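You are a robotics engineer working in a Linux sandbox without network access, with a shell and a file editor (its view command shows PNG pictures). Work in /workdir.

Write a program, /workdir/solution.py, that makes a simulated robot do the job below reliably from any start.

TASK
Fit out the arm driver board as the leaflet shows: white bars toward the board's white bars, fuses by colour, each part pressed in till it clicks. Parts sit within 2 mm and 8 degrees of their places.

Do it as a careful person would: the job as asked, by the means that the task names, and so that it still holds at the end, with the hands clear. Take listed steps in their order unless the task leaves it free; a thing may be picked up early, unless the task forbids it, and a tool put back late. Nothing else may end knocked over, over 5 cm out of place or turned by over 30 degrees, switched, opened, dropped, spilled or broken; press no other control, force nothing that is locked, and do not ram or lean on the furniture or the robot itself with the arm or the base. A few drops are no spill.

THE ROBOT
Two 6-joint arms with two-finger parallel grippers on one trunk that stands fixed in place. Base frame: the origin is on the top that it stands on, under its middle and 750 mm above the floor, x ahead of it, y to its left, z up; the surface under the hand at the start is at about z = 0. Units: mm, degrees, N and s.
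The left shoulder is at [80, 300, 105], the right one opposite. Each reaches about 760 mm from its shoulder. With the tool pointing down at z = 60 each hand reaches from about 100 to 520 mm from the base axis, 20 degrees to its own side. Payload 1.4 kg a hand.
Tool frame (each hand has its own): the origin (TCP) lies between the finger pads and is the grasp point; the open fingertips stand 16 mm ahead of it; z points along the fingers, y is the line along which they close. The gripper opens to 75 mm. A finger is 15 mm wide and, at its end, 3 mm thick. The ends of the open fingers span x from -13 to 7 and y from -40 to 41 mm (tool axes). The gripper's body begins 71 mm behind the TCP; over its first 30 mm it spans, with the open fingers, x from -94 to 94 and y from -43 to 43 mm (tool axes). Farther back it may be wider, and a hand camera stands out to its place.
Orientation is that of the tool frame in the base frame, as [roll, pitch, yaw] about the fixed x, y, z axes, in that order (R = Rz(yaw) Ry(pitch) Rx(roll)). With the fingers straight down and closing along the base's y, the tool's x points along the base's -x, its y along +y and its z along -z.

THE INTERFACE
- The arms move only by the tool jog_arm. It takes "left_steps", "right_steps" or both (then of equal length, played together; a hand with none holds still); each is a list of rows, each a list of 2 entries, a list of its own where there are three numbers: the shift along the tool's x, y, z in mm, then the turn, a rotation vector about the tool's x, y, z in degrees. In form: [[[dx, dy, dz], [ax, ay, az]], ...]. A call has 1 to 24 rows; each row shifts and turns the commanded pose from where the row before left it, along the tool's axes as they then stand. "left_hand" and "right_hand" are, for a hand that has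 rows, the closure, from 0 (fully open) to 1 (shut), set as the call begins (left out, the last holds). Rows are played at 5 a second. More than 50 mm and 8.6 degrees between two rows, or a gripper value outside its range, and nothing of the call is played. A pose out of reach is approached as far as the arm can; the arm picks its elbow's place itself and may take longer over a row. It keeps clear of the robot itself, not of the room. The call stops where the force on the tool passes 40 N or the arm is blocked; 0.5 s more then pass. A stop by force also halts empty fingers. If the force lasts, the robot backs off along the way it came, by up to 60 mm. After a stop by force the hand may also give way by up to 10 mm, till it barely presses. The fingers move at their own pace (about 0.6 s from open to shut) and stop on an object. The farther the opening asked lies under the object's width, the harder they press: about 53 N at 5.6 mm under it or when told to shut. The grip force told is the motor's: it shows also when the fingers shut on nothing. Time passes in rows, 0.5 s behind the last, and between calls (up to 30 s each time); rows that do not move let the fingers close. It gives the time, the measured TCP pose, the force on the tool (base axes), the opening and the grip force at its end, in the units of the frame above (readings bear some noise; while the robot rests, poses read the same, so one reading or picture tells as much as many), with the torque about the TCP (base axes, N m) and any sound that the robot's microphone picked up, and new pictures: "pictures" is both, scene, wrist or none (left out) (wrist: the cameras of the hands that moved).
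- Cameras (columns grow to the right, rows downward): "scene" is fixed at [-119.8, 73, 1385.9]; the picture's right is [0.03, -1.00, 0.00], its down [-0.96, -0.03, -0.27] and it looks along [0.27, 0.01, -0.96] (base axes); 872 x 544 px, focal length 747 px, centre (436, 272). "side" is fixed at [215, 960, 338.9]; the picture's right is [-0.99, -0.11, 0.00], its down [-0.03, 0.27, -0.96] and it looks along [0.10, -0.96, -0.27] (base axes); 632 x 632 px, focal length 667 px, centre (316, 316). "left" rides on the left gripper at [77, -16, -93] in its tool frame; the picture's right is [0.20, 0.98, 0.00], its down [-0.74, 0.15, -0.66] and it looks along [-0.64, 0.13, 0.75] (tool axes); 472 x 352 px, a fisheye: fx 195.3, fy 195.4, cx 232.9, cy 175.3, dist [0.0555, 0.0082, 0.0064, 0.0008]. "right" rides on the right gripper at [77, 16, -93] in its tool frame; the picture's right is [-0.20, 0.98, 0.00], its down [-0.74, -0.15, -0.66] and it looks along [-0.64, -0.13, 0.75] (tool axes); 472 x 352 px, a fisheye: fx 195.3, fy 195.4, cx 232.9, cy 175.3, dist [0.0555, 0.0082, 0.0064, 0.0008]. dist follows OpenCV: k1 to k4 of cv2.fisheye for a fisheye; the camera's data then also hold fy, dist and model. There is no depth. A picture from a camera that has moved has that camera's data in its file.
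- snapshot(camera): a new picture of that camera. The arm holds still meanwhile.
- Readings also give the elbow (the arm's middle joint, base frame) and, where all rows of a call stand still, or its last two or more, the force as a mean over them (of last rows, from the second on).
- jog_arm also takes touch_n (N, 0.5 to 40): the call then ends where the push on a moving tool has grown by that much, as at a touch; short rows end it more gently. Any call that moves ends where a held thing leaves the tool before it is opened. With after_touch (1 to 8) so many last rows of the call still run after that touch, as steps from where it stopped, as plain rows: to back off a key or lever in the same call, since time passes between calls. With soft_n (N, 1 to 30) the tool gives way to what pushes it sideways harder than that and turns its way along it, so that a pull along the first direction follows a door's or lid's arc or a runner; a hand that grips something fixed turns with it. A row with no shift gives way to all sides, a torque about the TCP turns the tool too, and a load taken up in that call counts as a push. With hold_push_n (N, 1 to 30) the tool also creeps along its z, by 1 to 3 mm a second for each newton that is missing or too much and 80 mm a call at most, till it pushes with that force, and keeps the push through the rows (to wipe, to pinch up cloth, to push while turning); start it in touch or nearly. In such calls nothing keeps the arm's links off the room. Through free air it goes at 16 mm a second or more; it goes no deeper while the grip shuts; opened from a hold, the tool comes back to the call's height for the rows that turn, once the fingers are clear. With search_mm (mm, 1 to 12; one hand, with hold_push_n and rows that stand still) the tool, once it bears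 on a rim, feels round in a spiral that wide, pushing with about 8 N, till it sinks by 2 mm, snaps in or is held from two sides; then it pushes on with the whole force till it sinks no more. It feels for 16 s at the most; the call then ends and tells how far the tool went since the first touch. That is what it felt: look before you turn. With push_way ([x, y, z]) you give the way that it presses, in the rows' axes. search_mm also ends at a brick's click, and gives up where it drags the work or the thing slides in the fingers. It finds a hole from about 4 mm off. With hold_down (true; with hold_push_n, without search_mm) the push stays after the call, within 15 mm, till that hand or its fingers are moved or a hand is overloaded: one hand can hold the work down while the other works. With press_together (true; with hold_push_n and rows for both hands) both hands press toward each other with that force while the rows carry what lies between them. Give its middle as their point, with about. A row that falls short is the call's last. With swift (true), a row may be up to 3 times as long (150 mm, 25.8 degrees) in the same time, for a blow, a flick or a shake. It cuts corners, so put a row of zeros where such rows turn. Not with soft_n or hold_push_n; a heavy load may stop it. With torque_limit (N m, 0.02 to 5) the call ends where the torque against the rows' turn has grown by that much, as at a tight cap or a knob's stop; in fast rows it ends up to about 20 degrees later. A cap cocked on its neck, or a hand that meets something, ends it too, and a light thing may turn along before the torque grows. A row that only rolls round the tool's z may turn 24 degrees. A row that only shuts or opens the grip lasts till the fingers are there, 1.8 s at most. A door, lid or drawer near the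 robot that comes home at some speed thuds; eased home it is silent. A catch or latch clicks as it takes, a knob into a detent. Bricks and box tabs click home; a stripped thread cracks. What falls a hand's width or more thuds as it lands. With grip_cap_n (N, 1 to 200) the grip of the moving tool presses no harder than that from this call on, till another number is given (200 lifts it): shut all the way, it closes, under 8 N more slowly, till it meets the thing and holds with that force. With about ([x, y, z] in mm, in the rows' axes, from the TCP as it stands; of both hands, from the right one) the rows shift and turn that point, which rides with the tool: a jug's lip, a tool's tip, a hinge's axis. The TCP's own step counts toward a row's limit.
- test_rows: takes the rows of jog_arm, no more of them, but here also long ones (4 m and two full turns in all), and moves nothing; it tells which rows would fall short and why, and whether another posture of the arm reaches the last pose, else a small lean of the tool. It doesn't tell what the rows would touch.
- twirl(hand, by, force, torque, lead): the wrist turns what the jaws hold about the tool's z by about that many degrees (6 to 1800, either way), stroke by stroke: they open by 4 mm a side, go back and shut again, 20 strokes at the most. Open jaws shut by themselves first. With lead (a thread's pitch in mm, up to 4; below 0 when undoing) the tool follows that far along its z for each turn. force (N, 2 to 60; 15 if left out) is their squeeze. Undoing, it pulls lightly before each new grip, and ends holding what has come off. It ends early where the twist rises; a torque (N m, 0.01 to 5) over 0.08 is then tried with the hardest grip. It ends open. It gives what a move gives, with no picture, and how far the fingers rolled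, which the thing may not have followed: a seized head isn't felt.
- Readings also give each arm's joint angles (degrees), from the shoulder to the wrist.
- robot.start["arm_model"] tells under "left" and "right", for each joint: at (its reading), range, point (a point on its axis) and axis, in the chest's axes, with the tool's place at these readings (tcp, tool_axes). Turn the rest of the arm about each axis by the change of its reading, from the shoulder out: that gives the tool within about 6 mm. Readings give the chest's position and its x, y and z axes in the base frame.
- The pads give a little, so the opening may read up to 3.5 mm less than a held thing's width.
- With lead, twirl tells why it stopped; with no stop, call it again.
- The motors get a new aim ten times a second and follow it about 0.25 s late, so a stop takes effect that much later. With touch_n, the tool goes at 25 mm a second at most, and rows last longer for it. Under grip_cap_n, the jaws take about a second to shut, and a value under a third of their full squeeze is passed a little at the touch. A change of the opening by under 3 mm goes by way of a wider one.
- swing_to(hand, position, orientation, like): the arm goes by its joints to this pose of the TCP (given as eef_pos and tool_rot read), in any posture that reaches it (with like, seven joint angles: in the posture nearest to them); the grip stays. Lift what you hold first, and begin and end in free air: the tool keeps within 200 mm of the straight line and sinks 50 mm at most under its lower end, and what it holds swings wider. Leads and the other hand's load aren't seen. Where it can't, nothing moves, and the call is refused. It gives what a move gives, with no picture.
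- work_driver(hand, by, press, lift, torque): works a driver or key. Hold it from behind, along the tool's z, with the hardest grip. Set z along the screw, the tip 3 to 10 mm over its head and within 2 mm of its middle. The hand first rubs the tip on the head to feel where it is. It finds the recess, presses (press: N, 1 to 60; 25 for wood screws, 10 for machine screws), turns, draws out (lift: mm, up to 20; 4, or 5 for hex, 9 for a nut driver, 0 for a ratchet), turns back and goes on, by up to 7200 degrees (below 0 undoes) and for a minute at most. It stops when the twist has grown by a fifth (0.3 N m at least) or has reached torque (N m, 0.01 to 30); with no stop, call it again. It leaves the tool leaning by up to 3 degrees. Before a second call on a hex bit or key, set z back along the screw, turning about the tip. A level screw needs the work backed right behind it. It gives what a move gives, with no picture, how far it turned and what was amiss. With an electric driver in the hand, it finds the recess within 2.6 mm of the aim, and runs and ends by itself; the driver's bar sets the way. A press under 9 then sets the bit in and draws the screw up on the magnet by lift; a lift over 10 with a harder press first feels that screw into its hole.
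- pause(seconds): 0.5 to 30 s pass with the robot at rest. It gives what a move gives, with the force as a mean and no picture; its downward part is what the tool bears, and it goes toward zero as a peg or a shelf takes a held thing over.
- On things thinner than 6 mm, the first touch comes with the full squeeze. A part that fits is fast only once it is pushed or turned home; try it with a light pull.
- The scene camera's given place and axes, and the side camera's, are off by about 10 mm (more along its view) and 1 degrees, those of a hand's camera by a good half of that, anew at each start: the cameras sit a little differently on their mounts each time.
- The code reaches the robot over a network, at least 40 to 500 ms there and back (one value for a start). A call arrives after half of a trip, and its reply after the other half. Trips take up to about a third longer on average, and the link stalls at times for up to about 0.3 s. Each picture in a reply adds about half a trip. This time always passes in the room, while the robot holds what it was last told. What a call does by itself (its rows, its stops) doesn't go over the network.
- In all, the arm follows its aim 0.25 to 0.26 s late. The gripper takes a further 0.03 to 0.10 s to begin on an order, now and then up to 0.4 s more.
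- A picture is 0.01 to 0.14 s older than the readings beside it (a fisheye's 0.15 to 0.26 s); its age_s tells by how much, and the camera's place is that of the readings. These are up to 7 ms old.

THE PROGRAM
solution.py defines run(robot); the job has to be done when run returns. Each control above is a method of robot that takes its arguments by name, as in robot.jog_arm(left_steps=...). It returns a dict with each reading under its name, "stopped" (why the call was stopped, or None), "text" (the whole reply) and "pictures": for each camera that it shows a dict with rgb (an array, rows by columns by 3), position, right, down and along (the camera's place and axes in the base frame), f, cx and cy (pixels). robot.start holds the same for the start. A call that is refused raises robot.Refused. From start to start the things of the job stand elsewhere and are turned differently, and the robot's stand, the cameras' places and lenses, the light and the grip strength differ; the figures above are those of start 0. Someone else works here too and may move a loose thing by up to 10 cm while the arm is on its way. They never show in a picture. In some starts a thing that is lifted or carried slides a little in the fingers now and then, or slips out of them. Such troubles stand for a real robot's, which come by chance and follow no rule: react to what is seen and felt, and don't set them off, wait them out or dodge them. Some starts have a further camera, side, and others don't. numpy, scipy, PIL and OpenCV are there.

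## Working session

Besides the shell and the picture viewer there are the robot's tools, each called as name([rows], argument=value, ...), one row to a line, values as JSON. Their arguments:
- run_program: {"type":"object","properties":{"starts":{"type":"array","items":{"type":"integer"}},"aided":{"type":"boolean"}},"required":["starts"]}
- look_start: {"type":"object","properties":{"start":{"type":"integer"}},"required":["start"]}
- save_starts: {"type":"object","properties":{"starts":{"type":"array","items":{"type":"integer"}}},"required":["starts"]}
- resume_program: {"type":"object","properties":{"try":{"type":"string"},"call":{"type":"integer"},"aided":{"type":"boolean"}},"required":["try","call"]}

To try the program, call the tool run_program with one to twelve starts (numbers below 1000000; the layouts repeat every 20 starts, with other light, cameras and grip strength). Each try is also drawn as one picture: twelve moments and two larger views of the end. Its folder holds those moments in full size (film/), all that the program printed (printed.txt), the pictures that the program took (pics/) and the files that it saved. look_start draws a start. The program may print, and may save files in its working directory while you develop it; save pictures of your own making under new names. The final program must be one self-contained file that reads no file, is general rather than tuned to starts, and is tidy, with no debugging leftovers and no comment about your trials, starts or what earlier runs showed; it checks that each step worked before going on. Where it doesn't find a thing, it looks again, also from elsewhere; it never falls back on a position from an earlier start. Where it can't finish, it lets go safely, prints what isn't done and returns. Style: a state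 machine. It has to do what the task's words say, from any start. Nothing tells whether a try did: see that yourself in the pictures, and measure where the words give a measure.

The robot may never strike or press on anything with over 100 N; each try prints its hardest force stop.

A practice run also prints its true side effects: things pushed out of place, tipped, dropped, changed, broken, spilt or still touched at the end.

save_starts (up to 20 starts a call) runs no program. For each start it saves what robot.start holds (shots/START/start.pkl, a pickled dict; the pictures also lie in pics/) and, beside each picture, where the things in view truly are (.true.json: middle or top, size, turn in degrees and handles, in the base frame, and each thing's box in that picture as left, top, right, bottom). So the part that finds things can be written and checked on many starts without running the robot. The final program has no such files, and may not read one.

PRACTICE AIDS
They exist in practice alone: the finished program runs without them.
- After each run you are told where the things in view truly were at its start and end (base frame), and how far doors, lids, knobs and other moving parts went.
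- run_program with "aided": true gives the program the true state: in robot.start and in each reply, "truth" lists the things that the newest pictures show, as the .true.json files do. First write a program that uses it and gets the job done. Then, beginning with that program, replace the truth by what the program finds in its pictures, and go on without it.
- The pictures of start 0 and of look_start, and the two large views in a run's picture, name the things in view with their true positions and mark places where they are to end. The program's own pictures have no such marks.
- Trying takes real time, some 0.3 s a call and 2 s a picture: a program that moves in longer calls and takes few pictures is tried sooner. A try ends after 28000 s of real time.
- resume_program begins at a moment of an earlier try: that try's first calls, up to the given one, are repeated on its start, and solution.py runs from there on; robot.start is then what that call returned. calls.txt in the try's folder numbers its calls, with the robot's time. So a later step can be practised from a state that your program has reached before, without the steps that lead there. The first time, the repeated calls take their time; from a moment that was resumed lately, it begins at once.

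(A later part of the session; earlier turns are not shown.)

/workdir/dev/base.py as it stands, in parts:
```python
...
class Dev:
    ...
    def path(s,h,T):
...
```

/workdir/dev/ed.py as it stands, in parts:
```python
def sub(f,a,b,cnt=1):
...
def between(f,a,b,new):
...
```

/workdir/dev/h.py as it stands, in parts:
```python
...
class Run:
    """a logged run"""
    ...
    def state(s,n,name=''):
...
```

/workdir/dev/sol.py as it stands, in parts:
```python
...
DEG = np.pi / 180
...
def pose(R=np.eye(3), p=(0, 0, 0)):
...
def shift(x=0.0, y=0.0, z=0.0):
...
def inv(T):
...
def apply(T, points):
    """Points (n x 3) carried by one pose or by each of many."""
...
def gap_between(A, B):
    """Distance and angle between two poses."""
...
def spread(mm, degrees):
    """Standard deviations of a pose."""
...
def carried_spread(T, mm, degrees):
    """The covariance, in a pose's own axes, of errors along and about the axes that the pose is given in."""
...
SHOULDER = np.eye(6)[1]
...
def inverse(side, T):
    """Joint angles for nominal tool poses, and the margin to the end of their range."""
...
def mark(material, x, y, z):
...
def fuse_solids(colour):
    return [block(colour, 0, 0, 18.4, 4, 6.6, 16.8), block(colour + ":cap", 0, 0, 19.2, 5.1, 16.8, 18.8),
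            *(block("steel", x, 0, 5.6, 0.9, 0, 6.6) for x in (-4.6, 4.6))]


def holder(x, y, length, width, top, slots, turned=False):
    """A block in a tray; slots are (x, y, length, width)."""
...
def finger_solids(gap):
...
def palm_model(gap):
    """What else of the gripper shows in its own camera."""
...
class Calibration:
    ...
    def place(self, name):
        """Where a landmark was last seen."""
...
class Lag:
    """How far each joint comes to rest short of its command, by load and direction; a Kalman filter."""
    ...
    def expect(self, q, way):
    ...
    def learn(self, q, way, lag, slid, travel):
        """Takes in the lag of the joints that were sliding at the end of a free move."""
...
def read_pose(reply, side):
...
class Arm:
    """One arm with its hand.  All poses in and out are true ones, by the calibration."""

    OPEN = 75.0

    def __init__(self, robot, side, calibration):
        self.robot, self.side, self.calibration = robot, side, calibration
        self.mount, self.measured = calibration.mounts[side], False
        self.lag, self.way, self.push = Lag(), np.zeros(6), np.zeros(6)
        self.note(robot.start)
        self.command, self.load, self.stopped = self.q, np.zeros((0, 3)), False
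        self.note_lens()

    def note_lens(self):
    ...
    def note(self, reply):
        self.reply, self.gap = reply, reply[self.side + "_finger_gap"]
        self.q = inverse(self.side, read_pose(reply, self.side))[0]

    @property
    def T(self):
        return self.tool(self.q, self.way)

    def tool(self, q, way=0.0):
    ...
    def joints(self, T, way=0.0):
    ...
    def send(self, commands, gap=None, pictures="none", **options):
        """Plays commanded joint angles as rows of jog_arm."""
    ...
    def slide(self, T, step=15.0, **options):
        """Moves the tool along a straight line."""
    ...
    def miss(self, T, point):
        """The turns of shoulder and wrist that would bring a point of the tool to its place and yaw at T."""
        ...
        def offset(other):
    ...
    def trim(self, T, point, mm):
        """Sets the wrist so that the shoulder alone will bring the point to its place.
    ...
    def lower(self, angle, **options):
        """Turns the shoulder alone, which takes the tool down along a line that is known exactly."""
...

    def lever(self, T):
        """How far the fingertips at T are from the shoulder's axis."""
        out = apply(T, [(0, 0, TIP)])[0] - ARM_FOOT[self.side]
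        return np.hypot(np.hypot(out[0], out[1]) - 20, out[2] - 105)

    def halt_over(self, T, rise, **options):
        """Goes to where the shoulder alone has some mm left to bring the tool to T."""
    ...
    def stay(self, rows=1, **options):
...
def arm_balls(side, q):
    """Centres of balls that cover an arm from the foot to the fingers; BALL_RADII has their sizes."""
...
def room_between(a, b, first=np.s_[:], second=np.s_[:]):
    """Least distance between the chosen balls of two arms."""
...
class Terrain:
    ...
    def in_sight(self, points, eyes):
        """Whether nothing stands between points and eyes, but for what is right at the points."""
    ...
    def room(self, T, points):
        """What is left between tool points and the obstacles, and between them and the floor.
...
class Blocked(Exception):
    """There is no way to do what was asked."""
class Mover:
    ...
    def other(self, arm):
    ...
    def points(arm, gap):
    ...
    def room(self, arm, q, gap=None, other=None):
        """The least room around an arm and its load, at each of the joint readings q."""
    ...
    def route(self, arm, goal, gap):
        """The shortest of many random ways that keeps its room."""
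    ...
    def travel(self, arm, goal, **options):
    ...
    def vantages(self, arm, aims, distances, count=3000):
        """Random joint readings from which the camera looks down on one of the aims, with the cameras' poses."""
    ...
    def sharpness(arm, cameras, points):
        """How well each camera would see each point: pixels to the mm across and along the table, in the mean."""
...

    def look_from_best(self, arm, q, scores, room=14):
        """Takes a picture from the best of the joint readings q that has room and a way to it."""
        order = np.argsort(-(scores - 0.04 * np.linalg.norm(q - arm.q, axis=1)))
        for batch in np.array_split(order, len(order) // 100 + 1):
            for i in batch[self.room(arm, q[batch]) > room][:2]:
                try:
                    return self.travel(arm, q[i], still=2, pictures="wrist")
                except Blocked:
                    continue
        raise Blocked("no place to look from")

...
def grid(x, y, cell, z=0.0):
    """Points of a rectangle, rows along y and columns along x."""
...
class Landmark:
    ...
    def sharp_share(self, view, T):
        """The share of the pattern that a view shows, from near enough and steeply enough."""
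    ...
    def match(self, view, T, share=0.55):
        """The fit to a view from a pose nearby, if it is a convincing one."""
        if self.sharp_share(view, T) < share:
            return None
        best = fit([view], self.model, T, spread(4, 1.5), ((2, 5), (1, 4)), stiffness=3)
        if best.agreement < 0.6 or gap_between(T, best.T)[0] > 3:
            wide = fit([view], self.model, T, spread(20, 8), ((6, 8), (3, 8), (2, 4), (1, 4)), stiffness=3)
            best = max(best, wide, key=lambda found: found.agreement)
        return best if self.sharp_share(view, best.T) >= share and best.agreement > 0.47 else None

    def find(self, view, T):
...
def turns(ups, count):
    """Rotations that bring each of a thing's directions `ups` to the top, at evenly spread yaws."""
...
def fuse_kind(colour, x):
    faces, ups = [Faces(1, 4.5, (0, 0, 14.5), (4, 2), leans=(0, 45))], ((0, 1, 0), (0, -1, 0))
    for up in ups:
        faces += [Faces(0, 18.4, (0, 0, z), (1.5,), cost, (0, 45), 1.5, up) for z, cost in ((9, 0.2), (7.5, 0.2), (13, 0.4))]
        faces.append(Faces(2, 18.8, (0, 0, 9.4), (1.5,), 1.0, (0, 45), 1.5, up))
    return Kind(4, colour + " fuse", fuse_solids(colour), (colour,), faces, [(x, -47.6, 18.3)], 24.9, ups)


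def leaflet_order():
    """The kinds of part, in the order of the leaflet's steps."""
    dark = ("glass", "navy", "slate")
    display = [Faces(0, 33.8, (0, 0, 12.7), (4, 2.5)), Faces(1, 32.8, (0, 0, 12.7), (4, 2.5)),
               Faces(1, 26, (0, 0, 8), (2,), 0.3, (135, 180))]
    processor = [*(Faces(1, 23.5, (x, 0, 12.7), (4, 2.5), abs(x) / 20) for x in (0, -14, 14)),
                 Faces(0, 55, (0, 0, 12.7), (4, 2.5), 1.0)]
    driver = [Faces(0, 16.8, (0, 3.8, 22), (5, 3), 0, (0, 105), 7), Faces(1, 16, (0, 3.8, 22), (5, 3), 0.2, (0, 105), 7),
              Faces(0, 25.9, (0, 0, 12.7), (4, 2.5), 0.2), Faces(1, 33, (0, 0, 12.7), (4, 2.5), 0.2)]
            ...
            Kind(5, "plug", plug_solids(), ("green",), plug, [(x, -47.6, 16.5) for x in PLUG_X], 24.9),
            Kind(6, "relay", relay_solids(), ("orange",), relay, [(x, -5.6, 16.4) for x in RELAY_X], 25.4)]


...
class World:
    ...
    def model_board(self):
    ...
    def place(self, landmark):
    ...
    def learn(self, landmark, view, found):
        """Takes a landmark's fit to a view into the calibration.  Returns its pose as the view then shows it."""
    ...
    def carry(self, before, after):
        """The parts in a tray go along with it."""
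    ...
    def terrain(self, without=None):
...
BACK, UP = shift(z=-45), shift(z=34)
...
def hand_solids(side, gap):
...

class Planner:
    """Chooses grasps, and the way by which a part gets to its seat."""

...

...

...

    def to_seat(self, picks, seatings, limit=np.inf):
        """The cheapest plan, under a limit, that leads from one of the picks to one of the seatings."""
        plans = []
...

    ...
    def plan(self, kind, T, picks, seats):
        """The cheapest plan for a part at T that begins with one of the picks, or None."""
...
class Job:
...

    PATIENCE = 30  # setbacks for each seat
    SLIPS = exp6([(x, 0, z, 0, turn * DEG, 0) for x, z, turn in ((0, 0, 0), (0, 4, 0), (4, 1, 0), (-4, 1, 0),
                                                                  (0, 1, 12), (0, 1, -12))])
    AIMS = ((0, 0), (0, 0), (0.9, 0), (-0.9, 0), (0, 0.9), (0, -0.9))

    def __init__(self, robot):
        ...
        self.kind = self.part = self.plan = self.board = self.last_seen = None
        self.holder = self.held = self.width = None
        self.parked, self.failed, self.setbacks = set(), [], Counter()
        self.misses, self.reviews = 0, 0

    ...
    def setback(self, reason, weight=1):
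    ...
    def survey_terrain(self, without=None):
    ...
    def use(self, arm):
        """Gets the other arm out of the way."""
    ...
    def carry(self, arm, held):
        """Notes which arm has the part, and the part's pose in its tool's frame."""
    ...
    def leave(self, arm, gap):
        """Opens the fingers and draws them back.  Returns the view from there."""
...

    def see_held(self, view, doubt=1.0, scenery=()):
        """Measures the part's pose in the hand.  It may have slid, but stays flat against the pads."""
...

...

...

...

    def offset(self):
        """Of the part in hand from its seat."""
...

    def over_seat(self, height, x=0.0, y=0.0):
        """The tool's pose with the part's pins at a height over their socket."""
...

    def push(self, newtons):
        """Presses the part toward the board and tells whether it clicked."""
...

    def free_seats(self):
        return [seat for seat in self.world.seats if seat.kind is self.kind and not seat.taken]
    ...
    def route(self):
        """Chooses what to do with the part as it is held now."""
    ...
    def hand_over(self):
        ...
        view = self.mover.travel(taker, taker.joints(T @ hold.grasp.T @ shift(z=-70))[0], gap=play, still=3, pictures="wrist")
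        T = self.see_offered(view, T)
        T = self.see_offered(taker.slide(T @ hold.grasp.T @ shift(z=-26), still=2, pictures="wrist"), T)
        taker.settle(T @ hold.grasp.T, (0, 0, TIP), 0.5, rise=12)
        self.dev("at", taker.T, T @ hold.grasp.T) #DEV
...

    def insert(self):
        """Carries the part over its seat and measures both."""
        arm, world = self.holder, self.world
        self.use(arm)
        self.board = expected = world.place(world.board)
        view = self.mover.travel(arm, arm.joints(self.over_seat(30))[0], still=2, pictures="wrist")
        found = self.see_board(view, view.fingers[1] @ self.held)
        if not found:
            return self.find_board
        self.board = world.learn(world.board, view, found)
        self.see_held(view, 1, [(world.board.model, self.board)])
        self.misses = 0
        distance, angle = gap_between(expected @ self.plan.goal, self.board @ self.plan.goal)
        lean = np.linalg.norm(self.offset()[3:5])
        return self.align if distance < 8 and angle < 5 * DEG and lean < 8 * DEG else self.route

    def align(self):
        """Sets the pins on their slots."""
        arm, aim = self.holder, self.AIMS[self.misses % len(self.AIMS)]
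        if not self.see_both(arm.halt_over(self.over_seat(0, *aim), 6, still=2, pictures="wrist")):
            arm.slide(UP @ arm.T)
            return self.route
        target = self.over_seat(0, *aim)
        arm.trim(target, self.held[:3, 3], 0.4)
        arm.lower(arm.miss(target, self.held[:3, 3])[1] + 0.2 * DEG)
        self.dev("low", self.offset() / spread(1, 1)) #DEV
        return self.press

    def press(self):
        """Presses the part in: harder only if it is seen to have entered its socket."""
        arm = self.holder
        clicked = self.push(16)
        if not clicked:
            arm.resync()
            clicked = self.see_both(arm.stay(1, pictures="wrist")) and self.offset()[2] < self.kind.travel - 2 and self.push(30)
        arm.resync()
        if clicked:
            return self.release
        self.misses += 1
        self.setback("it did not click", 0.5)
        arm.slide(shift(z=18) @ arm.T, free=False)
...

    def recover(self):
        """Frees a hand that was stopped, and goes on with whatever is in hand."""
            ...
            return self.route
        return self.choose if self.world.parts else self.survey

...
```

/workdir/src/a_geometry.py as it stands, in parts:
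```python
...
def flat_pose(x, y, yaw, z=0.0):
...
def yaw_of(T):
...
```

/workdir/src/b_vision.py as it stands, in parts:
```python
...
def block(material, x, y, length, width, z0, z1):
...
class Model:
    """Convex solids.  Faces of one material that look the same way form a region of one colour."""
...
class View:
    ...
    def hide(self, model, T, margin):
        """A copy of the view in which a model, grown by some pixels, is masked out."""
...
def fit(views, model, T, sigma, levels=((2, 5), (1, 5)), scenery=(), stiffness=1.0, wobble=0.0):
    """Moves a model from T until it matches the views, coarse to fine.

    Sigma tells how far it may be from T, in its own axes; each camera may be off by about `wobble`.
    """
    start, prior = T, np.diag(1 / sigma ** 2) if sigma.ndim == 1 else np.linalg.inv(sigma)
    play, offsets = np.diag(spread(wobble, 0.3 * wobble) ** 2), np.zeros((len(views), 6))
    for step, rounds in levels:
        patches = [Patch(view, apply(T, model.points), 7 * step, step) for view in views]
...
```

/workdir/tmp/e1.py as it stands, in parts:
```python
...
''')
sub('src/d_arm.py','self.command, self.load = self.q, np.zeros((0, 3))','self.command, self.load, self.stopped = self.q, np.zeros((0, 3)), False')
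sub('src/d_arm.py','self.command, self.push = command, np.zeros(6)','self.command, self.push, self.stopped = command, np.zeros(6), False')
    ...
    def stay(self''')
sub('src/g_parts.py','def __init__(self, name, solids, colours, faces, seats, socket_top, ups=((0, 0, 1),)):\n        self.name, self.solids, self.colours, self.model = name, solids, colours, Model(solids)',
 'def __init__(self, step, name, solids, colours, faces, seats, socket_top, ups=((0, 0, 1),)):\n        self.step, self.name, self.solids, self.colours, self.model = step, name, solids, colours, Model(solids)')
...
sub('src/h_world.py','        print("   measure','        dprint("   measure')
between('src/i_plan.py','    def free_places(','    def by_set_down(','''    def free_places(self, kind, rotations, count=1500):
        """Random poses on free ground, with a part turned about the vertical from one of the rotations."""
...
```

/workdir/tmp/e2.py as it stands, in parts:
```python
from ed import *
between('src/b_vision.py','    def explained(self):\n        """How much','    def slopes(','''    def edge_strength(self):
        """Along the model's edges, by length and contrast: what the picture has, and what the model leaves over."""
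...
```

```bash
cd /workdir; cat build.sh use.sh; cat tmp/ins.py; cat tmp/k2.py; ls runs | tail -5; ls runs/019*/ | head -30
```

```text
#!/bin/bash
cd /workdir; cat src/*.py > dev/sol.py
#!/bin/bash
printf "import sys\nsys.path.insert(0,'/workdir/dev')\nfrom $1 import run\n" > /workdir/solution.py
import sys,re
for f in sys.argv[1:]:
    L=open(f+'/dev.txt').read().split('\n'); cur=None
    for l in L:
        m=re.match(r'\[(\d+) .*\] (\w+) (.*)',l)
        if m:
            if cur and 'push' in cur and m[2]!='press': print(cur); cur=None
            if m[2]=='align': cur='%4s %-4s'%(m[1],m[3][:4]); tr=0
            if m[2]=='insert' and plan: print('   ',plan); plan=None
        if 'plan' in l: plan=l.split('|')[-1]
        if cur is None: continue
        v=lambda:' '.join('%5.1f'%float(x) for x in re.findall(r'-?[\d.]+',l[l.rindex('['):]))
        if 'trim' in l: tr+=1
        if ' low ' in l: cur+=' t%d low %s'%(tr-1,v())
        if 'snap' in l: cur+=' SNAP'
        if ' push ' in l: cur+=' push%s'%l.split()[2]+v()[:17]
        elif ' offset ' in l and 'push' in cur: cur+=' seen '+v()
import sys; sys.path.insert(0,'dev')
from h import *
V,tr,F=pickle.load(open(sys.argv[1]+'/log.pkl','rb')); tags=sys.argv[2].split(','); zmin=float(sys.argv[3])
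VN={v['n']:v for v in V}
bt=[t for t in V[-1]['truth']+V[20]['truth'] if t['name']=='arm driver board'][0]
B=[f[3] for f in F if f[1]=='board'][0]; G=B@inv(flat_pose(*bt['centre'][:2],yaw_of(B))); print(G[:3,3],yaw_of(B)/DEG,bt['yaw'])
for n,tag,name,T,T0 in F:
    if tag not in tags: continue
    k=KINDS[name]; T=T0 if tag=='both' else T; m=k.middle(T)
    if m[2]<zmin: continue
    c=[np.array(t['centre']) for t in VN[n]['truth'] if name in t['name'].replace('terminal ','') and 'board' not in t['name'] and 'tray' not in t['name']]
    if not c: continue
    c=apply(G,[min(c,key=lambda c:np.linalg.norm(c-m))])[0]; ray=m-VN[n]['T'][:3,3]; ray/=np.linalg.norm(ray); e=m-c
    print(n,tag,name,VN[n]['side'][0],m.round(),'err',e.round(1),'ray %.1f lat %.1f'%(e@ray,np.linalg.norm(e-ray*(e@ray))))
016_start2
017_start2
018_start2
019_start2
020_start2
calls.txt
dev.txt
film
film.png
log.pkl
m
pics
printed.txt
solution.py
st
```

```bash
cd /workdir; cat runs/0{15,16,17,18,19,20}*/dev.txt 2>/dev/null | grep -o 'heard : .*' | sort | uniq -c; grep -h 'slid' runs/019*/dev.txt | cut -c1-150 | head -40; cat dev/ed.py; head -5 runs/019*/printed.txt
```

```text
      2 heard : pop
     10 heard : snap
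   289 held d[-0.78 -0.63  1.89 -0.32 -6.11 -0.97] ag 0.40 ex 129 | slid d[  0.33  -0.37   0.91  -1.31 -10.23  -0.29] ex 186
   364 held d[-0.47 -0.03 -0.1  -0.16  0.28 -0.03] ag 0.59 ex 82 | slid d[-0.41 -0.29  0.43 -0.54 -0.08 -0.25] ex 90
   365 held d[ 0.03 -0.15 -0.04 -0.22 -0.23  0.03] ag 0.60 ex 55 | slid d[-2.87 -0.45 -0.1  -0.67  7.18  0.02] ex 65
   401 held d[ 0.03  0.2   0.45  3.89  0.53 -0.93] ag 0.56 ex 349 | slid d[ 0.1  -0.58  1.08  1.23  0.34 -0.66] ex 372
   410 held d[-1.18  0.69 -1.84 -2.52  1.64 -1.1 ] ag 0.48 ex 167 | slid d[-2.63 -0.68 -3.31  1.4  -1.74  1.2 ] ex 192
   412 held d[-0.14 -0.1  -0.19 -0.14  0.38 -0.24] ag 0.57 ex 115 | slid d[-1.27 -0.19 -1.31 -0.11 -0.15 -0.62] ex 122
   469 held d[-0.33 -0.11  0.12 -0.09  0.68  0.08] ag 0.53 ex 23 | slid d[-2.11 -0.16 -0.31 -0.27  5.34 -0.22] ex 28
   472 held d[ 0.01 -0.05 -0.24 -0.08  0.58  0.14] ag 0.46 ex 30 | slid d[-1.66 -0.29 -3.38 -0.67  6.78  1.74] ex 32
   482 held d[-0.24  0.1  -0.02  0.09  0.54  0.  ] ag 0.51 ex 24 | slid d[-2.59 -0.04 -0.63  0.01  7.86 -0.36] ex 28
   494 held d[ 0.05 -0.04 -0.08  0.04  0.34 -0.1 ] ag 0.53 ex 19 | slid d[-2.15 -0.11 -0.02 -0.13  7.66 -0.2 ] ex 20
   501 held d[-0.02 -0.02 -0.04  0.08  0.37 -0.16] ag 0.41 ex 42 | slid d[-1.98 -0.25 -0.08 -0.34  5.97 -0.28] ex 46
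   504 held d[-0.08 -0.09  0.02 -0.07  0.21 -0.07] ag 0.48 ex 22 | slid d[-0.02 -0.23 -0.88 -0.33 -1.26 -0.31] ex 24
   514 held d[-0.24  0.02  0.04 -0.    0.41 -0.07] ag 0.46 ex 22 | slid d[-2.42 -0.21 -3.74 -0.94 10.92  1.38] ex 37
   522 held d[ 0.09  0.01 -0.13 -0.01  0.1  -0.07] ag 0.52 ex 25 | slid d[-1.37 -0.09 -2.31 -0.46  5.3   0.79] ex 26
   540 held d[-0.14 -0.02 -0.    0.03  0.34 -0.05] ag 0.51 ex 35 | slid d[-2.17 -0.33 -0.05 -0.56  5.34 -0.53] ex 38
   553 held d[-0.73 -0.06  0.35 -0.09  0.77 -0.02] ag 0.37 ex 32 | slid d[-2.84 -0.48 -0.47 -1.19  8.61 -0.23] ex 40
   557 held d[-0.2   0.15  0.32  0.52 -0.53  0.19] ag 0.58 ex 133 | slid d[ 0.4   0.06 -0.12  0.56 -2.13  0.59] ex 143
   574 held d[-0.34  2.12  0.03 -1.95 -0.6   0.11] ag 0.66 ex 213 | slid d[ 0.06  0.26  0.24 -0.2   0.29 -0.01] ex 225
   575 held d[ 0.32 -0.16  0.09 -1.21 -0.43  0.95] ag 0.40 ex 252 | slid d[ 0.14  0.25  0.25 -0.34 -0.33  1.32] ex 263
   616 held d[ 0.01  0.03 -0.15  0.13 -0.    0.03] ag 0.46 ex 54 | slid d[ 0.45  0.36 -2.5   0.5  -6.57 -0.07] ex 63
   636 held d[ 0.06  0.02 -0.07 -0.07  0.12  0.03] ag 0.54 ex 63 | slid d[-1.59  0.28 -1.35  0.13 -0.44  0.23] ex 68
   666 held d[ 0.11  0.02 -0.1   0.06 -0.25  0.13] ag 0.46 ex 54 | slid d[ 0.17  0.2  -1.75 -0.02 -4.34  0.07] ex 62
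   675 held d[-0.11  0.05  0.02  0.12  0.09  0.09] ag 0.51 ex 60 | slid d[ 0.7   0.19 -1.84  0.01 -5.54 -0.25] ex 64
   681 held d[ 0.1  -0.02 -0.14 -0.01 -0.05  0.03] ag 0.50 ex 60 | slid d[-3.04  0.07 -1.09  0.1   3.49 -0.23] ex 65
   694 held d[-0.01 -0.01 -0.04 -0.01 -0.12  0.11] ag 0.50 ex 72 | slid d[  2.78   0.33  -2.7   -0.23 -12.38  -1.04] ex 88
   718 held d[-0.04  0.04 -0.08  0.07  0.23  0.09] ag 0.54 ex 58 | slid d[ 0.56  0.23 -1.34  0.31 -3.99  0.06] ex 66
   738 held d[ 0.26 -0.33 -0.6   0.41  0.89  0.56] ag 0.12 ex 203 | slid d[ 0.03 -0.02  0.    0.13 -0.25 -0.34] ex 213
   740 held d[-0.07 -0.68  0.48 -0.08 -0.34 -0.32] ag 0.21 ex 181 | slid d[-0.28 -1.33  1.12  1.01 -0.51 -0.34] ex 206
   749 held d[ 3.    0.31 -1.09 -1.52 -4.88 -0.04] ag 0.54 ex 163 | slid d[ 2.84 -0.42 -2.95  0.36 -0.58 -0.27] ex 177
   752 held d[-0.24  0.02 -0.27 -0.14  0.47  0.15] ag 0.58 ex 47 | slid d[ 1.11 -0.24 -3.1  -0.81 -8.36 -0.51] ex 61
   762 held d[ 0.03  0.13 -0.22 -0.09  0.02  0.08] ag 0.56 ex 44 | slid d[  2.68   0.51  -4.02   0.97 -11.34  -1.28] ex 62
   765 held d[-0.18  0.11 -0.31 -0.    0.09  0.05] ag 0.59 ex 51 | slid d[ 0.35 -0.12 -3.42 -0.7  -4.02 -0.27] ex 67
   776 held d[-0.08  0.13 -0.28 -0.04 -0.01  0.11] ag 0.58 ex 48 | slid d[ 2.2  -0.18 -3.34 -0.42 -6.5  -0.61] ex 64
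   779 held d[ 0.11 -0.06 -0.07 -0.19 -0.19  0.11] ag 0.55 ex 44 | slid d[ 1.57 -0.21 -2.57 -0.68 -7.92 -0.43] ex 47
   786 held d[ 0.17  0.01  0.09  0.04 -0.2   0.02] ag 0.57 ex 38 | slid d[ 0.13 -0.28 -3.05 -0.51 -3.32  0.51] ex 70
   790 held d[ 0.84  0.26  0.3   0.11 -0.73 -0.19] ag 0.40 ex 35 | slid d[ 3.5  -0.28 -1.03 -0.26 -0.72  0.89] ex 56
   805 held d[ 0.25 -1.73 -3.59  2.91  0.3  -0.83] ag 0.14 ex 161 | slid d[-0.25  1.21  1.08 -5.15 -0.12  0.68] ex 194
   807 held d[ 0.12  0.15  0.15 -1.28 -0.26  0.08] ag 0.45 ex 330 | slid d[-0.18  0.91  0.86 -0.69 -0.15  0.28] ex 371
   823 held d[-0.06  0.16  0.26 -0.77 -0.   -0.05] ag 0.62 ex 465 | slid d[-0.14  0.73  0.73 -0.58 -0.06  0.09] ex 491
   893 held d[-0.43 -0.3  -0.12 -0.36  1.22 -0.84] ag 0.40 ex 144 | slid d[ 0.58  0.11 -0.73 -0.13  0.4  -0.36] ex 156
def sub(f,a,b,cnt=1):
    f='/workdir/'+f; s=open(f).read(); assert a in s,(f,a); open(f,'w').write(s.replace(a,b) if cnt==0 else s.replace(a,b,cnt))
def between(f,a,b,new):
    f='/workdir/'+f; s=open(f).read(); i=s.index(a); j=s.index(b,i) if b else len(s); open(f,'w').write(s[:i]+new+s[j:])
1401 calls, cpu 552; 88 setbacks: 37 disp the board is not where it wa; 40 disp the board is not where it wa; 46 disp the board is not where it wa; 49 disp the board is not where it wa; 52 disp the board is not where it wa; 55 disp the board is not where it wa; 58 disp the board is not where it wa; 62 disp the board is not where it wa; 68 disp the board is not where it wa; 71 disp the board is not where it wa; 76 disp the board is not where it wa; 81 disp the board is not where it wa; 84 disp the board is not where it wa; 89 disp the board is not where it wa
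```

```bash
cd /workdir; cat > tmp/e30.py <<'EOF'
from ed import *
# per-view wobble
sub('src/b_vision.py','''each camera may be off by about `wobble`.''','''the cameras may be off by about `wobble` mm, all or each.''')
sub('src/b_vision.py','''    play, offsets = np.diag(spread(wobble, 0.3 * wobble) ** 2), np.zeros((len(views), 6))
''','''    play = np.array([np.diag(spread(mm, 0.3 * mm) ** 2) for mm in np.broadcast_to(wobble, len(views))])
    offsets = np.zeros((len(views), 6))
''')
sub('src/f_find.py','''        return best if self.sharp_share(view, best.T) >= share and best.agreement > 0.47 else None
''','''        convincing = best.agreement > 0.38 and best.agreement + best.share > 0.45
        return best if convincing and self.sharp_share(view, best.T) >= share else None
''')
sub('src/g_parts.py','[(x, -47.6, 18.3)]','[(x, -47.6, 18.6)]')
sub('src/g_parts.py','(x, -5.6, 16.4)','(x, -5.6, 17.2)')
sub('src/c_models.py','''block(colour + ":cap", 0, 0, 19.2, 5.1, 16.8, 18.8),
''','''block(colour + ":cap", 0, 0, 19.2, 5.1, 16.8, 18.8),
''')
# arm
sub('src/d_arm.py','''    OPEN = 75.0
''','''    OPEN = 75.0
    STIFFNESS = np.array([80, 80, 80, 10, 10, 10])  # of the joints, in N m for each radian
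''')
sub('src/d_arm.py','''        self.lag, self.way, self.push = Lag(), np.zeros(6), np.zeros(6)
''','''        self.lag, self.way, self.push, self.clicked = Lag(), np.zeros(6), np.zeros(6), False
''')
sub('src/d_arm.py','''        self.q = inverse(self.side, read_pose(reply, self.side))[0]

''','''        self.q = inverse(self.side, read_pose(reply, self.side))[0]
        heard = str(reply.get("heard", ""))
        if "snap" in heard or "pop" in heard:
            self.clicked = heard.rfind("snap") > heard.rfind("pop")

''')
sub('src/d_arm.py','''    def lever(self, T):''','''    def press(self, point, force, **options):
        """Puts a force on what a point of the tool touches.

        Each joint is led by as much as it gives way under that force, so that the point does not skid.
        """
        levers = apply(self.tool(self.q + 1e-3 * np.eye(6), self.way), [point])[:, 0] - apply(self.T, [point])
        self.push = SHOULDER * np.any(force)
        goal = self.q + self.lag.expect(self.q, self.push) + levers @ force / self.STIFFNESS
        self.send([*np.linspace(self.command, goal, 9 if np.any(force) else 5)[1:], goal, goal], **options)
        return self.view() if "pictures" in options else None

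    def lever(self, T):''')
# planner: where to watch from
sub('src/i_plan.py','''class Planner:
''','''def hidden_by(solids, points, eyes):
    """For each eye and each point: whether one of some convex solids stands between them."""
    rays, hidden = eyes[:, None] - points, False
    for planes in solids:
        slopes = rays @ planes[:, :3].T + 1e-9
        levels = -(points @ planes[:, :3].T + planes[:, 3]) / slopes
        hidden = hidden | (np.where(slopes < 0, levels, 0).max(-1) < np.where(slopes > 0, levels, 1).min(-1))
    return hidden


class Planner:
''')
sub('src/i_plan.py','''    def to_seat(self''','''    def lookouts(self, holder, tool, points):
        """Joint readings, with scores, from which the free hand sees points past the holder's hand at a pose.

        They leave that hand room to go down, up and back.
        """
        mover, middle = self.mover, points.mean(0)
        watcher = mover.other(holder)
        q, cameras = mover.vantages(watcher, middle[None], (110, 330), 8000)
        for T in (shift(z=-14) @ tool, UP @ tool, tool @ BACK):
            clear = room_between(arm_balls(watcher.side, q), arm_balls(holder.side, holder.joints(T)[0])) > 16
            q, cameras = q[clear], cameras[clear]
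        eyes, hand = cameras[:, :3, 3], self.hand(holder.side, round(holder.gap))

        def seen(targets):
            free = ~hidden_by(hand, apply(inv(tool), targets), apply(inv(tool), eyes))
            return (free * mover.sharpness(watcher, cameras, targets)).mean(1)

        board = apply(self.world.place(self.world.board), grid((-75, 76), (-50, 51), 50, 20).reshape(-1, 3))
        ways = [way / np.linalg.norm(way, axis=-1, keepdims=True) for way in (eyes - middle, (tool @ holder.mount)[:3, 3] - middle)]
        across = np.linalg.norm(np.cross(*ways), axis=1) * mover.terrain.in_sight(middle, eyes)
        return q, 3 * across * seen(points) * np.sqrt(np.minimum(seen(board), 0.4) / 0.4)

    def to_seat(self''')

J='src/j_job.py'
sub(J,'''        self.holder = self.held = self.width = None
''','''        self.holder = self.held = self.width = self.watcher = None
''')
between(J,'    def see_held(','    def offset(self)','''    def see_held(self, view, doubt=1.0, scenery=(), others=()):
        """Measures the part's pose in the hand.  It may have slid, but stays flat against the pads."""
        tool, pads, views = view.fingers[1], shift(z=10), [view, *others]

        def fitted(held, mm, degrees):
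            return fit(views, self.kind.model, tool @ held, carried_spread(inv(pads) @ held, mm, degrees),
                       ((2, 3), (1, 6)), [view.fingers, *scenery], stiffness=2, wobble=[0] + [0.25] * len(others))

        found = fitted(self.held, doubt * np.array([0.4, 0.2, 0.4]), doubt * np.array([0.4, 1, 0.4]))
        slid = max((fitted(pads @ slip @ inv(pads) @ self.held, (3, 0.4, 3), (0.7, 8, 0.7)) for slip in self.SLIPS),
                   key=lambda each: each.explained)
        self.dev("held", found, tool @ self.held, slid) #DEV
        surely = slid.explained > 1.1 * found.explained + (10 if others else 45)
        self.carry(self.holder, inv(tool) @ (slid if surely else found).T)

    def see_board(self, view, T):
        """Measures the board's pose past the fingers and the part at T.  Returns the fit, or None."""
        found = self.world.board.match(view.hide(*view.fingers, 4).hide(self.kind.model, T, 4), self.board, 0.15)
        self.dev("board", found, self.board) #DEV
        if found:
            self.board = found.T
        return found

    def watch(self, arm, T):
        """The watcher's view of a part at T, if there is one, with its camera set right by the board."""
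        if not self.watcher:
            return []
        view = self.watcher.stay(1, pictures="wrist")
        view = view.hide(*view.fingers, 4).hide(Model(hand_solids(arm.side, arm.gap)[-2:]), arm.T, 4)
        bare = view.hide(Model(finger_solids(arm.gap)), arm.T, 5).hide(self.kind.model, T, 5)
        found = self.world.board.match(bare, self.board, 0.15)
        self.dev("watch", found, self.board) #DEV
        if not found or gap_between(found.T, self.board)[0] > 15:
            return []
        view.T = self.board @ inv(found.T) @ view.T
        return [view]

    def see_both(self, view):
        """Measures the board and the part over it; False if the board is not there any more."""
        before, T = self.board, view.fingers[1] @ self.held
        if not self.see_board(view, T) or gap_between(before @ self.plan.goal, self.board @ self.plan.goal)[0] > 8:
            return False
        others = self.watch(self.holder, T)
        self.see_held(view, 2.5 if others else 0.7, [(self.world.board.model, self.board)], others)
        self.dev("offset", self.offset() / spread(1, 1)) #DEV
        return True

    def see_offered(self, view, T, across, along):
        """Measures the pose of the part in the other hand; it is within some mm of T across and along the sight."""
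        giver, sight = self.holder, pose(turns([self.kind.middle(T) - view.T[:3, 3]], 1)[0])
        view, start = view.hide(palm_model(giver.gap), T @ inv(self.held), 6), T
        sigma = carried_spread(sight @ pose(T[:3, :3]) @ shift(*-self.kind.centre), (across, across, along), 1.2)
        for levels in (((3, 3), (2, 4)), ((2, 2), (1, 6))):
            fingers = Model(finger_solids(giver.gap)), T @ inv(self.held)
            found = fit([view], self.kind.model, start, sigma, levels, [view.fingers, fingers], stiffness=2)
            T = found.T
        self.dev("offered", found, start) #DEV
        return T

''')
between(J,'    def push(self','    def free_seats','''    def push(self, newtons, **options):
        """Presses the part toward the board."""
        view = self.holder.press(self.held[:3, 3], -newtons * self.board[:3, 2], **options)
        self.dev("push", "%d N, offset %s force %s" % (newtons, self.offset() / spread(1, 1), self.holder.reply[self.holder.side + "_force"])) #DEV
        return view

''')
sub(J,'''        T = self.see_offered(view, T)
        T = self.see_offered(taker.slide(T @ hold.grasp.T @ shift(z=-26), still=2, pictures="wrist"), T)
''','''        T = self.see_offered(view, T, 3, 0.7)
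        T = self.see_offered(taker.slide(T @ hold.grasp.T @ shift(z=-26), still=2, pictures="wrist"), T, 1.2, 0.4)
''')
sub(J,'''(0, 1, 12), (0, 1, -12))])''','''(4, -4, 0), (0, 1, 12), (0, 1, -12))])''')
sub(J,'''(4, 1, 0), (-4, 1, 0),''','''(4, 1, 0), (-4, 3, 0),''')
between(J,'    def insert(self)','    def recover(self)','''    def insert(self):
        """Carries the part over its seat and measures both."""
        arm, world = self.holder, self.world
        self.use(arm)
        self.board = expected = world.place(world.board)
        view = self.mover.travel(arm, arm.joints(self.over_seat(30))[0], still=2, pictures="wrist")
        if arm.gap < self.width - 3.5:
            return self.lose
        found = self.see_board(view, view.fingers[1] @ self.held)
        if not found:
            return self.find_board
        self.board = world.learn(world.board, view, found)
        self.see_held(view, 1, [(world.board.model, self.board)])
        self.misses, self.watcher = 0, None
        distance, angle = gap_between(expected @ self.plan.goal, self.board @ self.plan.goal)
        if distance < 8 and angle < 5 * DEG and np.linalg.norm(self.offset()[3:5]) < 8 * DEG:
            return self.post_watcher
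        self.setback("the board or the part has shifted", 0.5)
        return self.route

    def post_watcher(self):
        """Brings the free hand to where its camera shows the part and its seat from another side."""
        watcher, tool = self.mover.other(self.holder), self.over_seat(3)
        self.survey_terrain()
        q, scores = self.planner.lookouts(self.holder, tool, apply(tool @ self.held, self.kind.corners))
        self.parked.discard(watcher.side)
        if self.mover.go_to_best(watcher, q[scores > 0.15], scores[scores > 0.15], 12):
            self.watcher = watcher
        self.dev("lookout", "%d, best %.2f, at %s" % (len(q), scores.max(initial=0), (watcher.T @ watcher.mount)[:3, 3] - tool[:3, 3])) #DEV
        return self.align

    def align(self):
        """Sets the pins on their slots."""
        arm, aim = self.holder, self.AIMS[self.misses % len(self.AIMS)]
        view = arm.halt_over(self.over_seat(0, *aim), 7, still=2, pictures="wrist")
        if arm.gap < self.width - 3.5:
            return self.lose
        if not self.see_both(view):
            self.setback("the board has moved")
            arm.slide(UP @ arm.T, free=False)
            return self.route
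        error = self.offset()
        if np.linalg.norm(error[:2]) > 5 or not 3 < error[2] - self.kind.travel < 14 or np.linalg.norm(error[3:5]) > 3 * DEG:
            self.setback("it is held otherwise than thought", 0.5)
            arm.slide(shift(z=12) @ arm.T, free=False)
            return self.retry
        target, arm.clicked = self.over_seat(0, *aim), False
        arm.trim(target, self.held[:3, 3], 0.45)
        arm.lower(arm.miss(target, self.held[:3, 3])[1] + 0.5 * DEG)
        self.dev("low", self.offset() / spread(1, 1)) #DEV
        return self.press

    def press(self):
        """Presses the part in: harder only if it is seen to have entered its socket."""
        arm = self.holder
        self.push(18)
        if not arm.clicked and self.see_both(arm.stay(1, pictures="wrist")):
            error = self.offset()
            if error[2] < self.kind.travel - 1.5 and np.linalg.norm(error[:2]) < 2:
                self.push(29)
        self.push(0)
        if arm.clicked:
            return self.release
        self.setback("it did not click", 0.5)
        arm.slide(shift(z=18) @ arm.T, free=False)
        return self.retry

    def retry(self):
        """Tries the seat again, or puts the part down to take it anew."""
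        arm = self.holder
        self.misses += 1
        if self.misses < 10 and np.linalg.norm(self.offset()[3:5]) < 9 * DEG:
            return self.align
        arm.slide(shift(z=20) @ arm.T)
        return self.route if self.misses < 10 else self.let_go

    def release(self):
        """Lets go of the part and checks that it stays in its seat."""
        arm, seat, world = self.holder, self.plan.seat, self.world
        self.carry(None, None)
        seat.taken = True
        view = self.leave(arm, self.plan.put.gap)
        self.see_board(view, self.board @ seat.T)
        others = self.watch(arm, self.board @ seat.T)
        found = fit([view, *others], self.kind.model, self.board @ seat.T, spread((0.5, 0.5, 3), 1), ((2, 3), (1, 6)),
                    [view.fingers, (world.board.model, self.board)], stiffness=2)
        self.dev("seated", found, self.board @ seat.T) #DEV
        world.model_board()
        self.failed = []
        return self.choose

''')
between('src/e_room.py','    def look_from_best(',None,'''    def go_to_best(self, arm, q, scores, room, **options):
        """Goes to the best of the joint readings q that has room and a way to it, and tells whether there was one."""
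        order = np.argsort(-(scores - 0.04 * np.linalg.norm(q - arm.q, axis=1)))
        for first in range(0, len(order), 100):
            batch = order[first:first + 100]
            for i in batch[self.room(arm, q[batch]) > room][:2]:
                try:
                    self.travel(arm, q[i], **options)
                    return True
                except Blocked:
                    continue
        return False

    def look_from_best(self, arm, q, scores, room=14):
        if not self.go_to_best(arm, q, scores, room, still=2, pictures="wrist"):
            raise Blocked("no place to look from")
        return arm.view()
''')
sub('src/j_job.py','''        return self.choose if self.world.parts else self.survey''','''        return self.choose if self.world.parts else self.survey''')
EOF
PYTHONPATH=dev python3 tmp/e30.py; ./build.sh; python3 -c "import ast;ast.parse(open('dev/sol.py').read())"; ls runs/019*/st | tr '\n' ' ' | cut -c1-1500; grep -n "label\|cap" src/c_models.py
```

```text
027_choose_107.7.pkl 029_decide_139.8.pkl 036_route_156.9.pkl 039_route_168.1.pkl 042_route_178.7.pkl 043_align_182.6.pkl 045_route_188.2.pkl 048_route_196.4.pkl 051_route_207.8.pkl 054_route_220.1.pkl 057_route_231.2.pkl 061_route_247.1.pkl 064_route_260.7.pkl 065_align_264.3.pkl 067_route_270.2.pkl 070_route_279.0.pkl 075_route_298.3.pkl 080_route_317.0.pkl 083_route_326.9.pkl 087_route_343.6.pkl 092_route_363.6.pkl 096_route_379.6.pkl 100_route_393.4.pkl 1017_choose_2764.4.pkl 103_route_405.2.pkl 1041_choose_2878.1.pkl 1044_decide_2902.2.pkl 1053_route_2921.1.pkl 1055_align_2932.1.pkl 1067_choose_2955.3.pkl 1069_decide_2964.7.pkl 106_route_415.3.pkl 1076_route_2980.9.pkl 1077_align_2984.2.pkl 107_align_419.6.pkl 1090_align_3009.6.pkl 109_route_425.5.pkl 1103_align_3033.8.pkl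 1113_align_3052.7.pkl 1122_align_3068.1.pkl 112_route_435.6.pkl 1137_align_3095.8.pkl 1146_route_3113.9.pkl 1147_route_3115.7.pkl 1148_align_3118.6.pkl 1154_choose_3131.2.pkl 1156_decide_3138.6.pkl 115_route_446.9.pkl 1162_route_3152.3.pkl 1163_align_3158.6.pkl 1169_choose_3172.0.pkl 1171_decide_3178.8.pkl 1179_route_3206.7.pkl 1189_decide_3244.6.pkl 118_route_458.9.pkl 1200_route_3271.7.pkl 1211_route_3296.0.pkl 1222_route_3320.0.pkl 1225_align_3331.5.pkl 1227_route_3336.8.pkl 1228_align_3338.5.pkl 122_route_474.6.pkl 1230_route_3344.0.pkl 1231_align_3345.6.pkl 1233_route_3351.2.pkl 1234_align_3352.8.pkl 1236_route_3358.5.pkl 1237_align_3360.2.pkl 1239_route_3365.4.pkl 1243_route_3379.4.pkl 1244_align
106:    return [block(colour, 0, 0, 18.4, 4, 6.6, 16.8), block(colour + ":cap", 0, 0, 19.2, 5.1, 16.8, 18.8),
```

```bash
cd /workdir; ls runs/019*/m | grep -E 'offered|seated' | tr '\n' ' '; cat tmp/show.py; grep -n "fuse" runs/019*/dev.txt | grep -E "hand_over|release" | head -20
```

```text
1067_seated.png 1154_seated.png 1169_seated.png 1202_offered.png 1203_offered.png 1214_offered.png 1215_offered.png 188_seated.png 209_seated.png 258_seated.png 278_seated.png 291_offered.png 292_offered.png 316_seated.png 350_offered.png 351_offered.png 371_seated.png 403_offered.png 404_offered.png 577_offered.png 578_offered.png 742_offered.png 743_offered.png 797_seated.png 809_offered.png 810_offered.png 825_offered.png 826_offered.png 837_offered.png 838_offered.png 853_offered.png 854_offered.png 867_offered.png 868_offered.png 882_offered.png 883_offered.png import sys,glob,cv2,numpy as np
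sys.path.insert(0,'/workdir/dev')
# usage: show.py scale cols files...
sc=float(sys.argv[1]); cols=int(sys.argv[2]); ims=[]
for g in sys.argv[3:]:
    crop=None
    if '@' in g: g,c=g.split('@'); crop=list(map(int,c.split(',')))
    for f in sorted(glob.glob(g)):
        im=cv2.imread(f)
        if crop: im=im[crop[1]:crop[3],crop[0]:crop[2]]
        im=cv2.resize(im,None,fx=sc,fy=sc,interpolation=cv2.INTER_CUBIC if sc>1 else cv2.INTER_AREA); cv2.putText(im,f.split('/')[-1][:-4],(2,10),0,.4,(0,255,255)); ims.append(im)
h=max(i.shape[0] for i in ims); w=max(i.shape[1] for i in ims)
M=np.zeros((h*((len(ims)+cols-1)//cols),w*cols,3),np.uint8)
for j,i in enumerate(ims): M[j//cols*h:j//cols*h+i.shape[0],j%cols*w:j%cols*w+i.shape[1]]=i
cv2.imwrite('/workdir/tmp/s.png',M); print(M.shape)
522:[346 1077s cpu 150] hand_over red fuse
552:[369 1132s cpu 152] release red fuse
597:[400 1227s cpu 165] hand_over blue fuse
832:[574 1550s cpu 190] hand_over blue fuse
1058:[738 1865s cpu 215] hand_over blue fuse
1137:[795 1983s cpu 223] release blue fuse
1154:[805 2011s cpu 226] hand_over yellow fuse
1170:[820 2048s cpu 227] hand_over yellow fuse
1182:[832 2078s cpu 228] hand_over yellow fuse
1199:[849 2118s cpu 229] hand_over yellow fuse
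1214:[863 2149s cpu 230] hand_over yellow fuse
1229:[877 2181s cpu 230] hand_over yellow fuse
```

```bash
cd /workdir; python3 tmp/show.py 4 2 runs/019*/m/351_offered.png runs/019*/m/404_offered.png runs/019*/m/810_offered.png runs/019*/m/826_offered.png runs/019*/m/371_seated.png runs/019*/m/797_seated.png
```

```text
(588, 448, 3)
```

View /workdir/tmp/s.png

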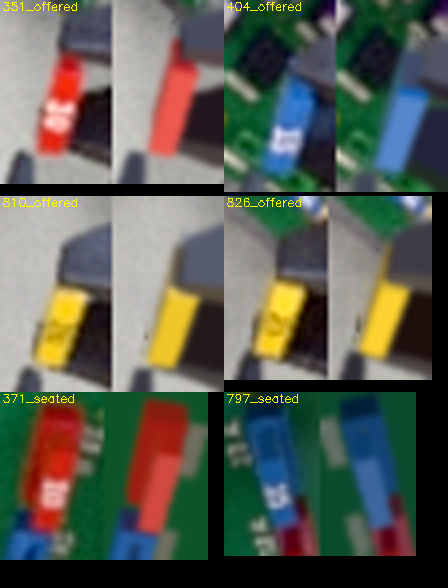

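```bash
cd /workdir; export OMP_NUM_THREADS=1 OPENBLAS_NUM_THREADS=1; PYTHONPATH=dev python3 - <<'EOF'
from ed import *
sub('src/c_models.py','''            *(block("steel", x, 0, 5.6, 0.9, 0, 6.6) for x in (-4.6, 4.6))]''','''            mark(colour + ":rough", (-4, 4), (-2.1, 2.1), 18.8), *(block("steel", x, 0, 5.6, 0.9, 0, 6.6) for x in (-4.6, 4.6))]''')
EOF
./build.sh; cat > tmp/w1.py <<'EOF'
import sys; sys.path.insert(0,'dev')
from h import *
import resource
R=Run('019')
for n in (43,202,252,364,412,1077,1163):
    job=R.state(n+3,'align'); job.survey_terrain(); t=time.process_time()
    tool=job.over_seat(3); w=job.mover.other(job.holder)
    q,sc=job.planner.lookouts(job.holder,tool,apply(tool@job.held,job.kind.corners)); t1=time.process_time()
    o=np.argsort(-sc)[:300]; ok=o[job.mover.room(w,q[o])>12]; i=ok[0]; cam=w.tool(q[i])@w.mount
    r=job.mover.route(w,q[i],None)
    print(n,job.kind.name,job.holder.side,tool[:3,3].round(),len(q),'best %.2f ok %.2f'%(sc.max(),sc[i]),'eye',(cam[:3,3]-tool[:3,3]).round(),'own',((tool@job.holder.mount)[:3,3]-tool[:3,3]).round(),len(r),'%.1f %.1f s'%(t1-t,time.process_time()-t1))
print(resource.getrusage(0).ru_maxrss/1e3)
# handover fits
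for n0,ns in ((346,(350,351)),(400,(403,404)),(574,(577,578)),(738,(742,743)),(805,(809,810)),(820,(825,826)),(289,(291,292))):
    job=R.state(n0,'route'); job.dev=lambda *a:None
    f=[f for f in R.F if f[1]=='held' and f[0]<ns[0]][-1]; job.held=inv(R.VN[f[0]]['tool'])@f[3]
    T=[f for f in R.F if f[1]=='both' and f[0]==ns[0]][0][4]; out=[]
    B=[f[3] for f in R.F if f[1]=='board'][0]; bt=[t for t in R.V[20]['truth'] if t['name']=='arm driver board'][0]; G=B@inv(flat_pose(*bt['centre'][:2],yaw_of(B)))
    c=[np.array(t['centre']) for t in R.VN[ns[0]]['truth'] if job.kind.name in t['name'] and 'board' not in t['name'] and 'tray' not in t['name']]
    c=apply(G,[min(c,key=lambda c:np.linalg.norm(c-job.kind.middle(T)))])[0]
    out.append(job.kind.middle(T)-c)
    for n,a in zip(ns,((3,.7),(1.2,.4))):
        T=job.see_offered(R.view(n),T,*a); out.append(job.kind.middle(T)-c)
    old=[f for f in R.F if f[1]=='offered' and f[0]==ns[1]][0][3]
    print(n0,job.kind.name,*[o.round(1) for o in out],'old',(job.kind.middle(old)-c).round(1))
EOF
python3 tmp/w1.py
```

```text
43 display left [297. -54.  47.] 185 best 2.36 ok 2.36 eye [102. -31. 148.] own [-110.   -4.   44.] 11 0.2 0.0 s
202 driver left [362.   5.  57.] 160 best 1.56 ok 1.33 eye [ -18. -192.   95.] own [-92.  -8.  74.] 28 0.1 0.0 s
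252 driver left [356. -39.  57.] 184 best 1.70 ok 1.18 eye [ -14. -210.  126.] own [-91.  -9.  76.] 13 0.1 0.0 s
364 red fuse left [276.  28.  56.] 149 best 2.12 ok 1.64 eye [ 98. -16. 123.] own [-8. 79. 88.] 13 0.1 0.0 s
412 blue fuse left [274.  -0.  55.] 208 best 1.67 ok 1.60 eye [ -16. -162.  163.] own [-9. 95. 71.] 9 0.1 0.0 s
1077 plug right [ 255. -114.   59.] 198 best 1.31 ok 1.31 eye [ 67. 220. 102.] own [-28. -75.  93.] 18 0.1 0.0 s
1163 relay right [299. -97.  60.] 195 best 1.48 ok 1.25 eye [ 84. 174. 117.] own [-31. -80.  87.] 18 0.1 0.0 s
248.444
346 red fuse [ 0.1 -3.7 -2.7] [ 0.9 -4.5 -1.3] [ 1.3 -4.8 -1.1] old [ 1.9 -0.2  3.1]
400 blue fuse [ 0.4 -1.7 -3.5] [ 0.2 -2.7 -1.9] [-0.3 -2.  -2.3] old [1.4 6.8 8.7]
574 blue fuse [ 0.7  0.4 -2. ] [ 1.   0.3 -2. ] [ 1.3  0.2 -2.1] old [ 3.3 -6.8  7.5]
738 blue fuse [ 1.  -0.3 -1. ] [ 1.7 -1.1 -1.5] [ 0.4 -0.5 -0.4] old [ 3.2 -6.6  7. ]
805 yellow fuse [ 1.3 -2.  -0.2] [ 1.1 -2.6  0.9] [ 1.5 -2.1  0.9] old [ 4.6  7.5 13.7]
820 yellow fuse [-0.  -1.3 -1.2] [-0.7 -2.2  0.3] [-1.2 -2.1  0.4] old [1.8 5.5 8.6]
289 driver [ 1.8 -6.6 -1.2] [ 0.8 -7.3 -1.8] [ 0.8 -4.5 -0.9] old [ 0.1 -2.2 -2.7]
```

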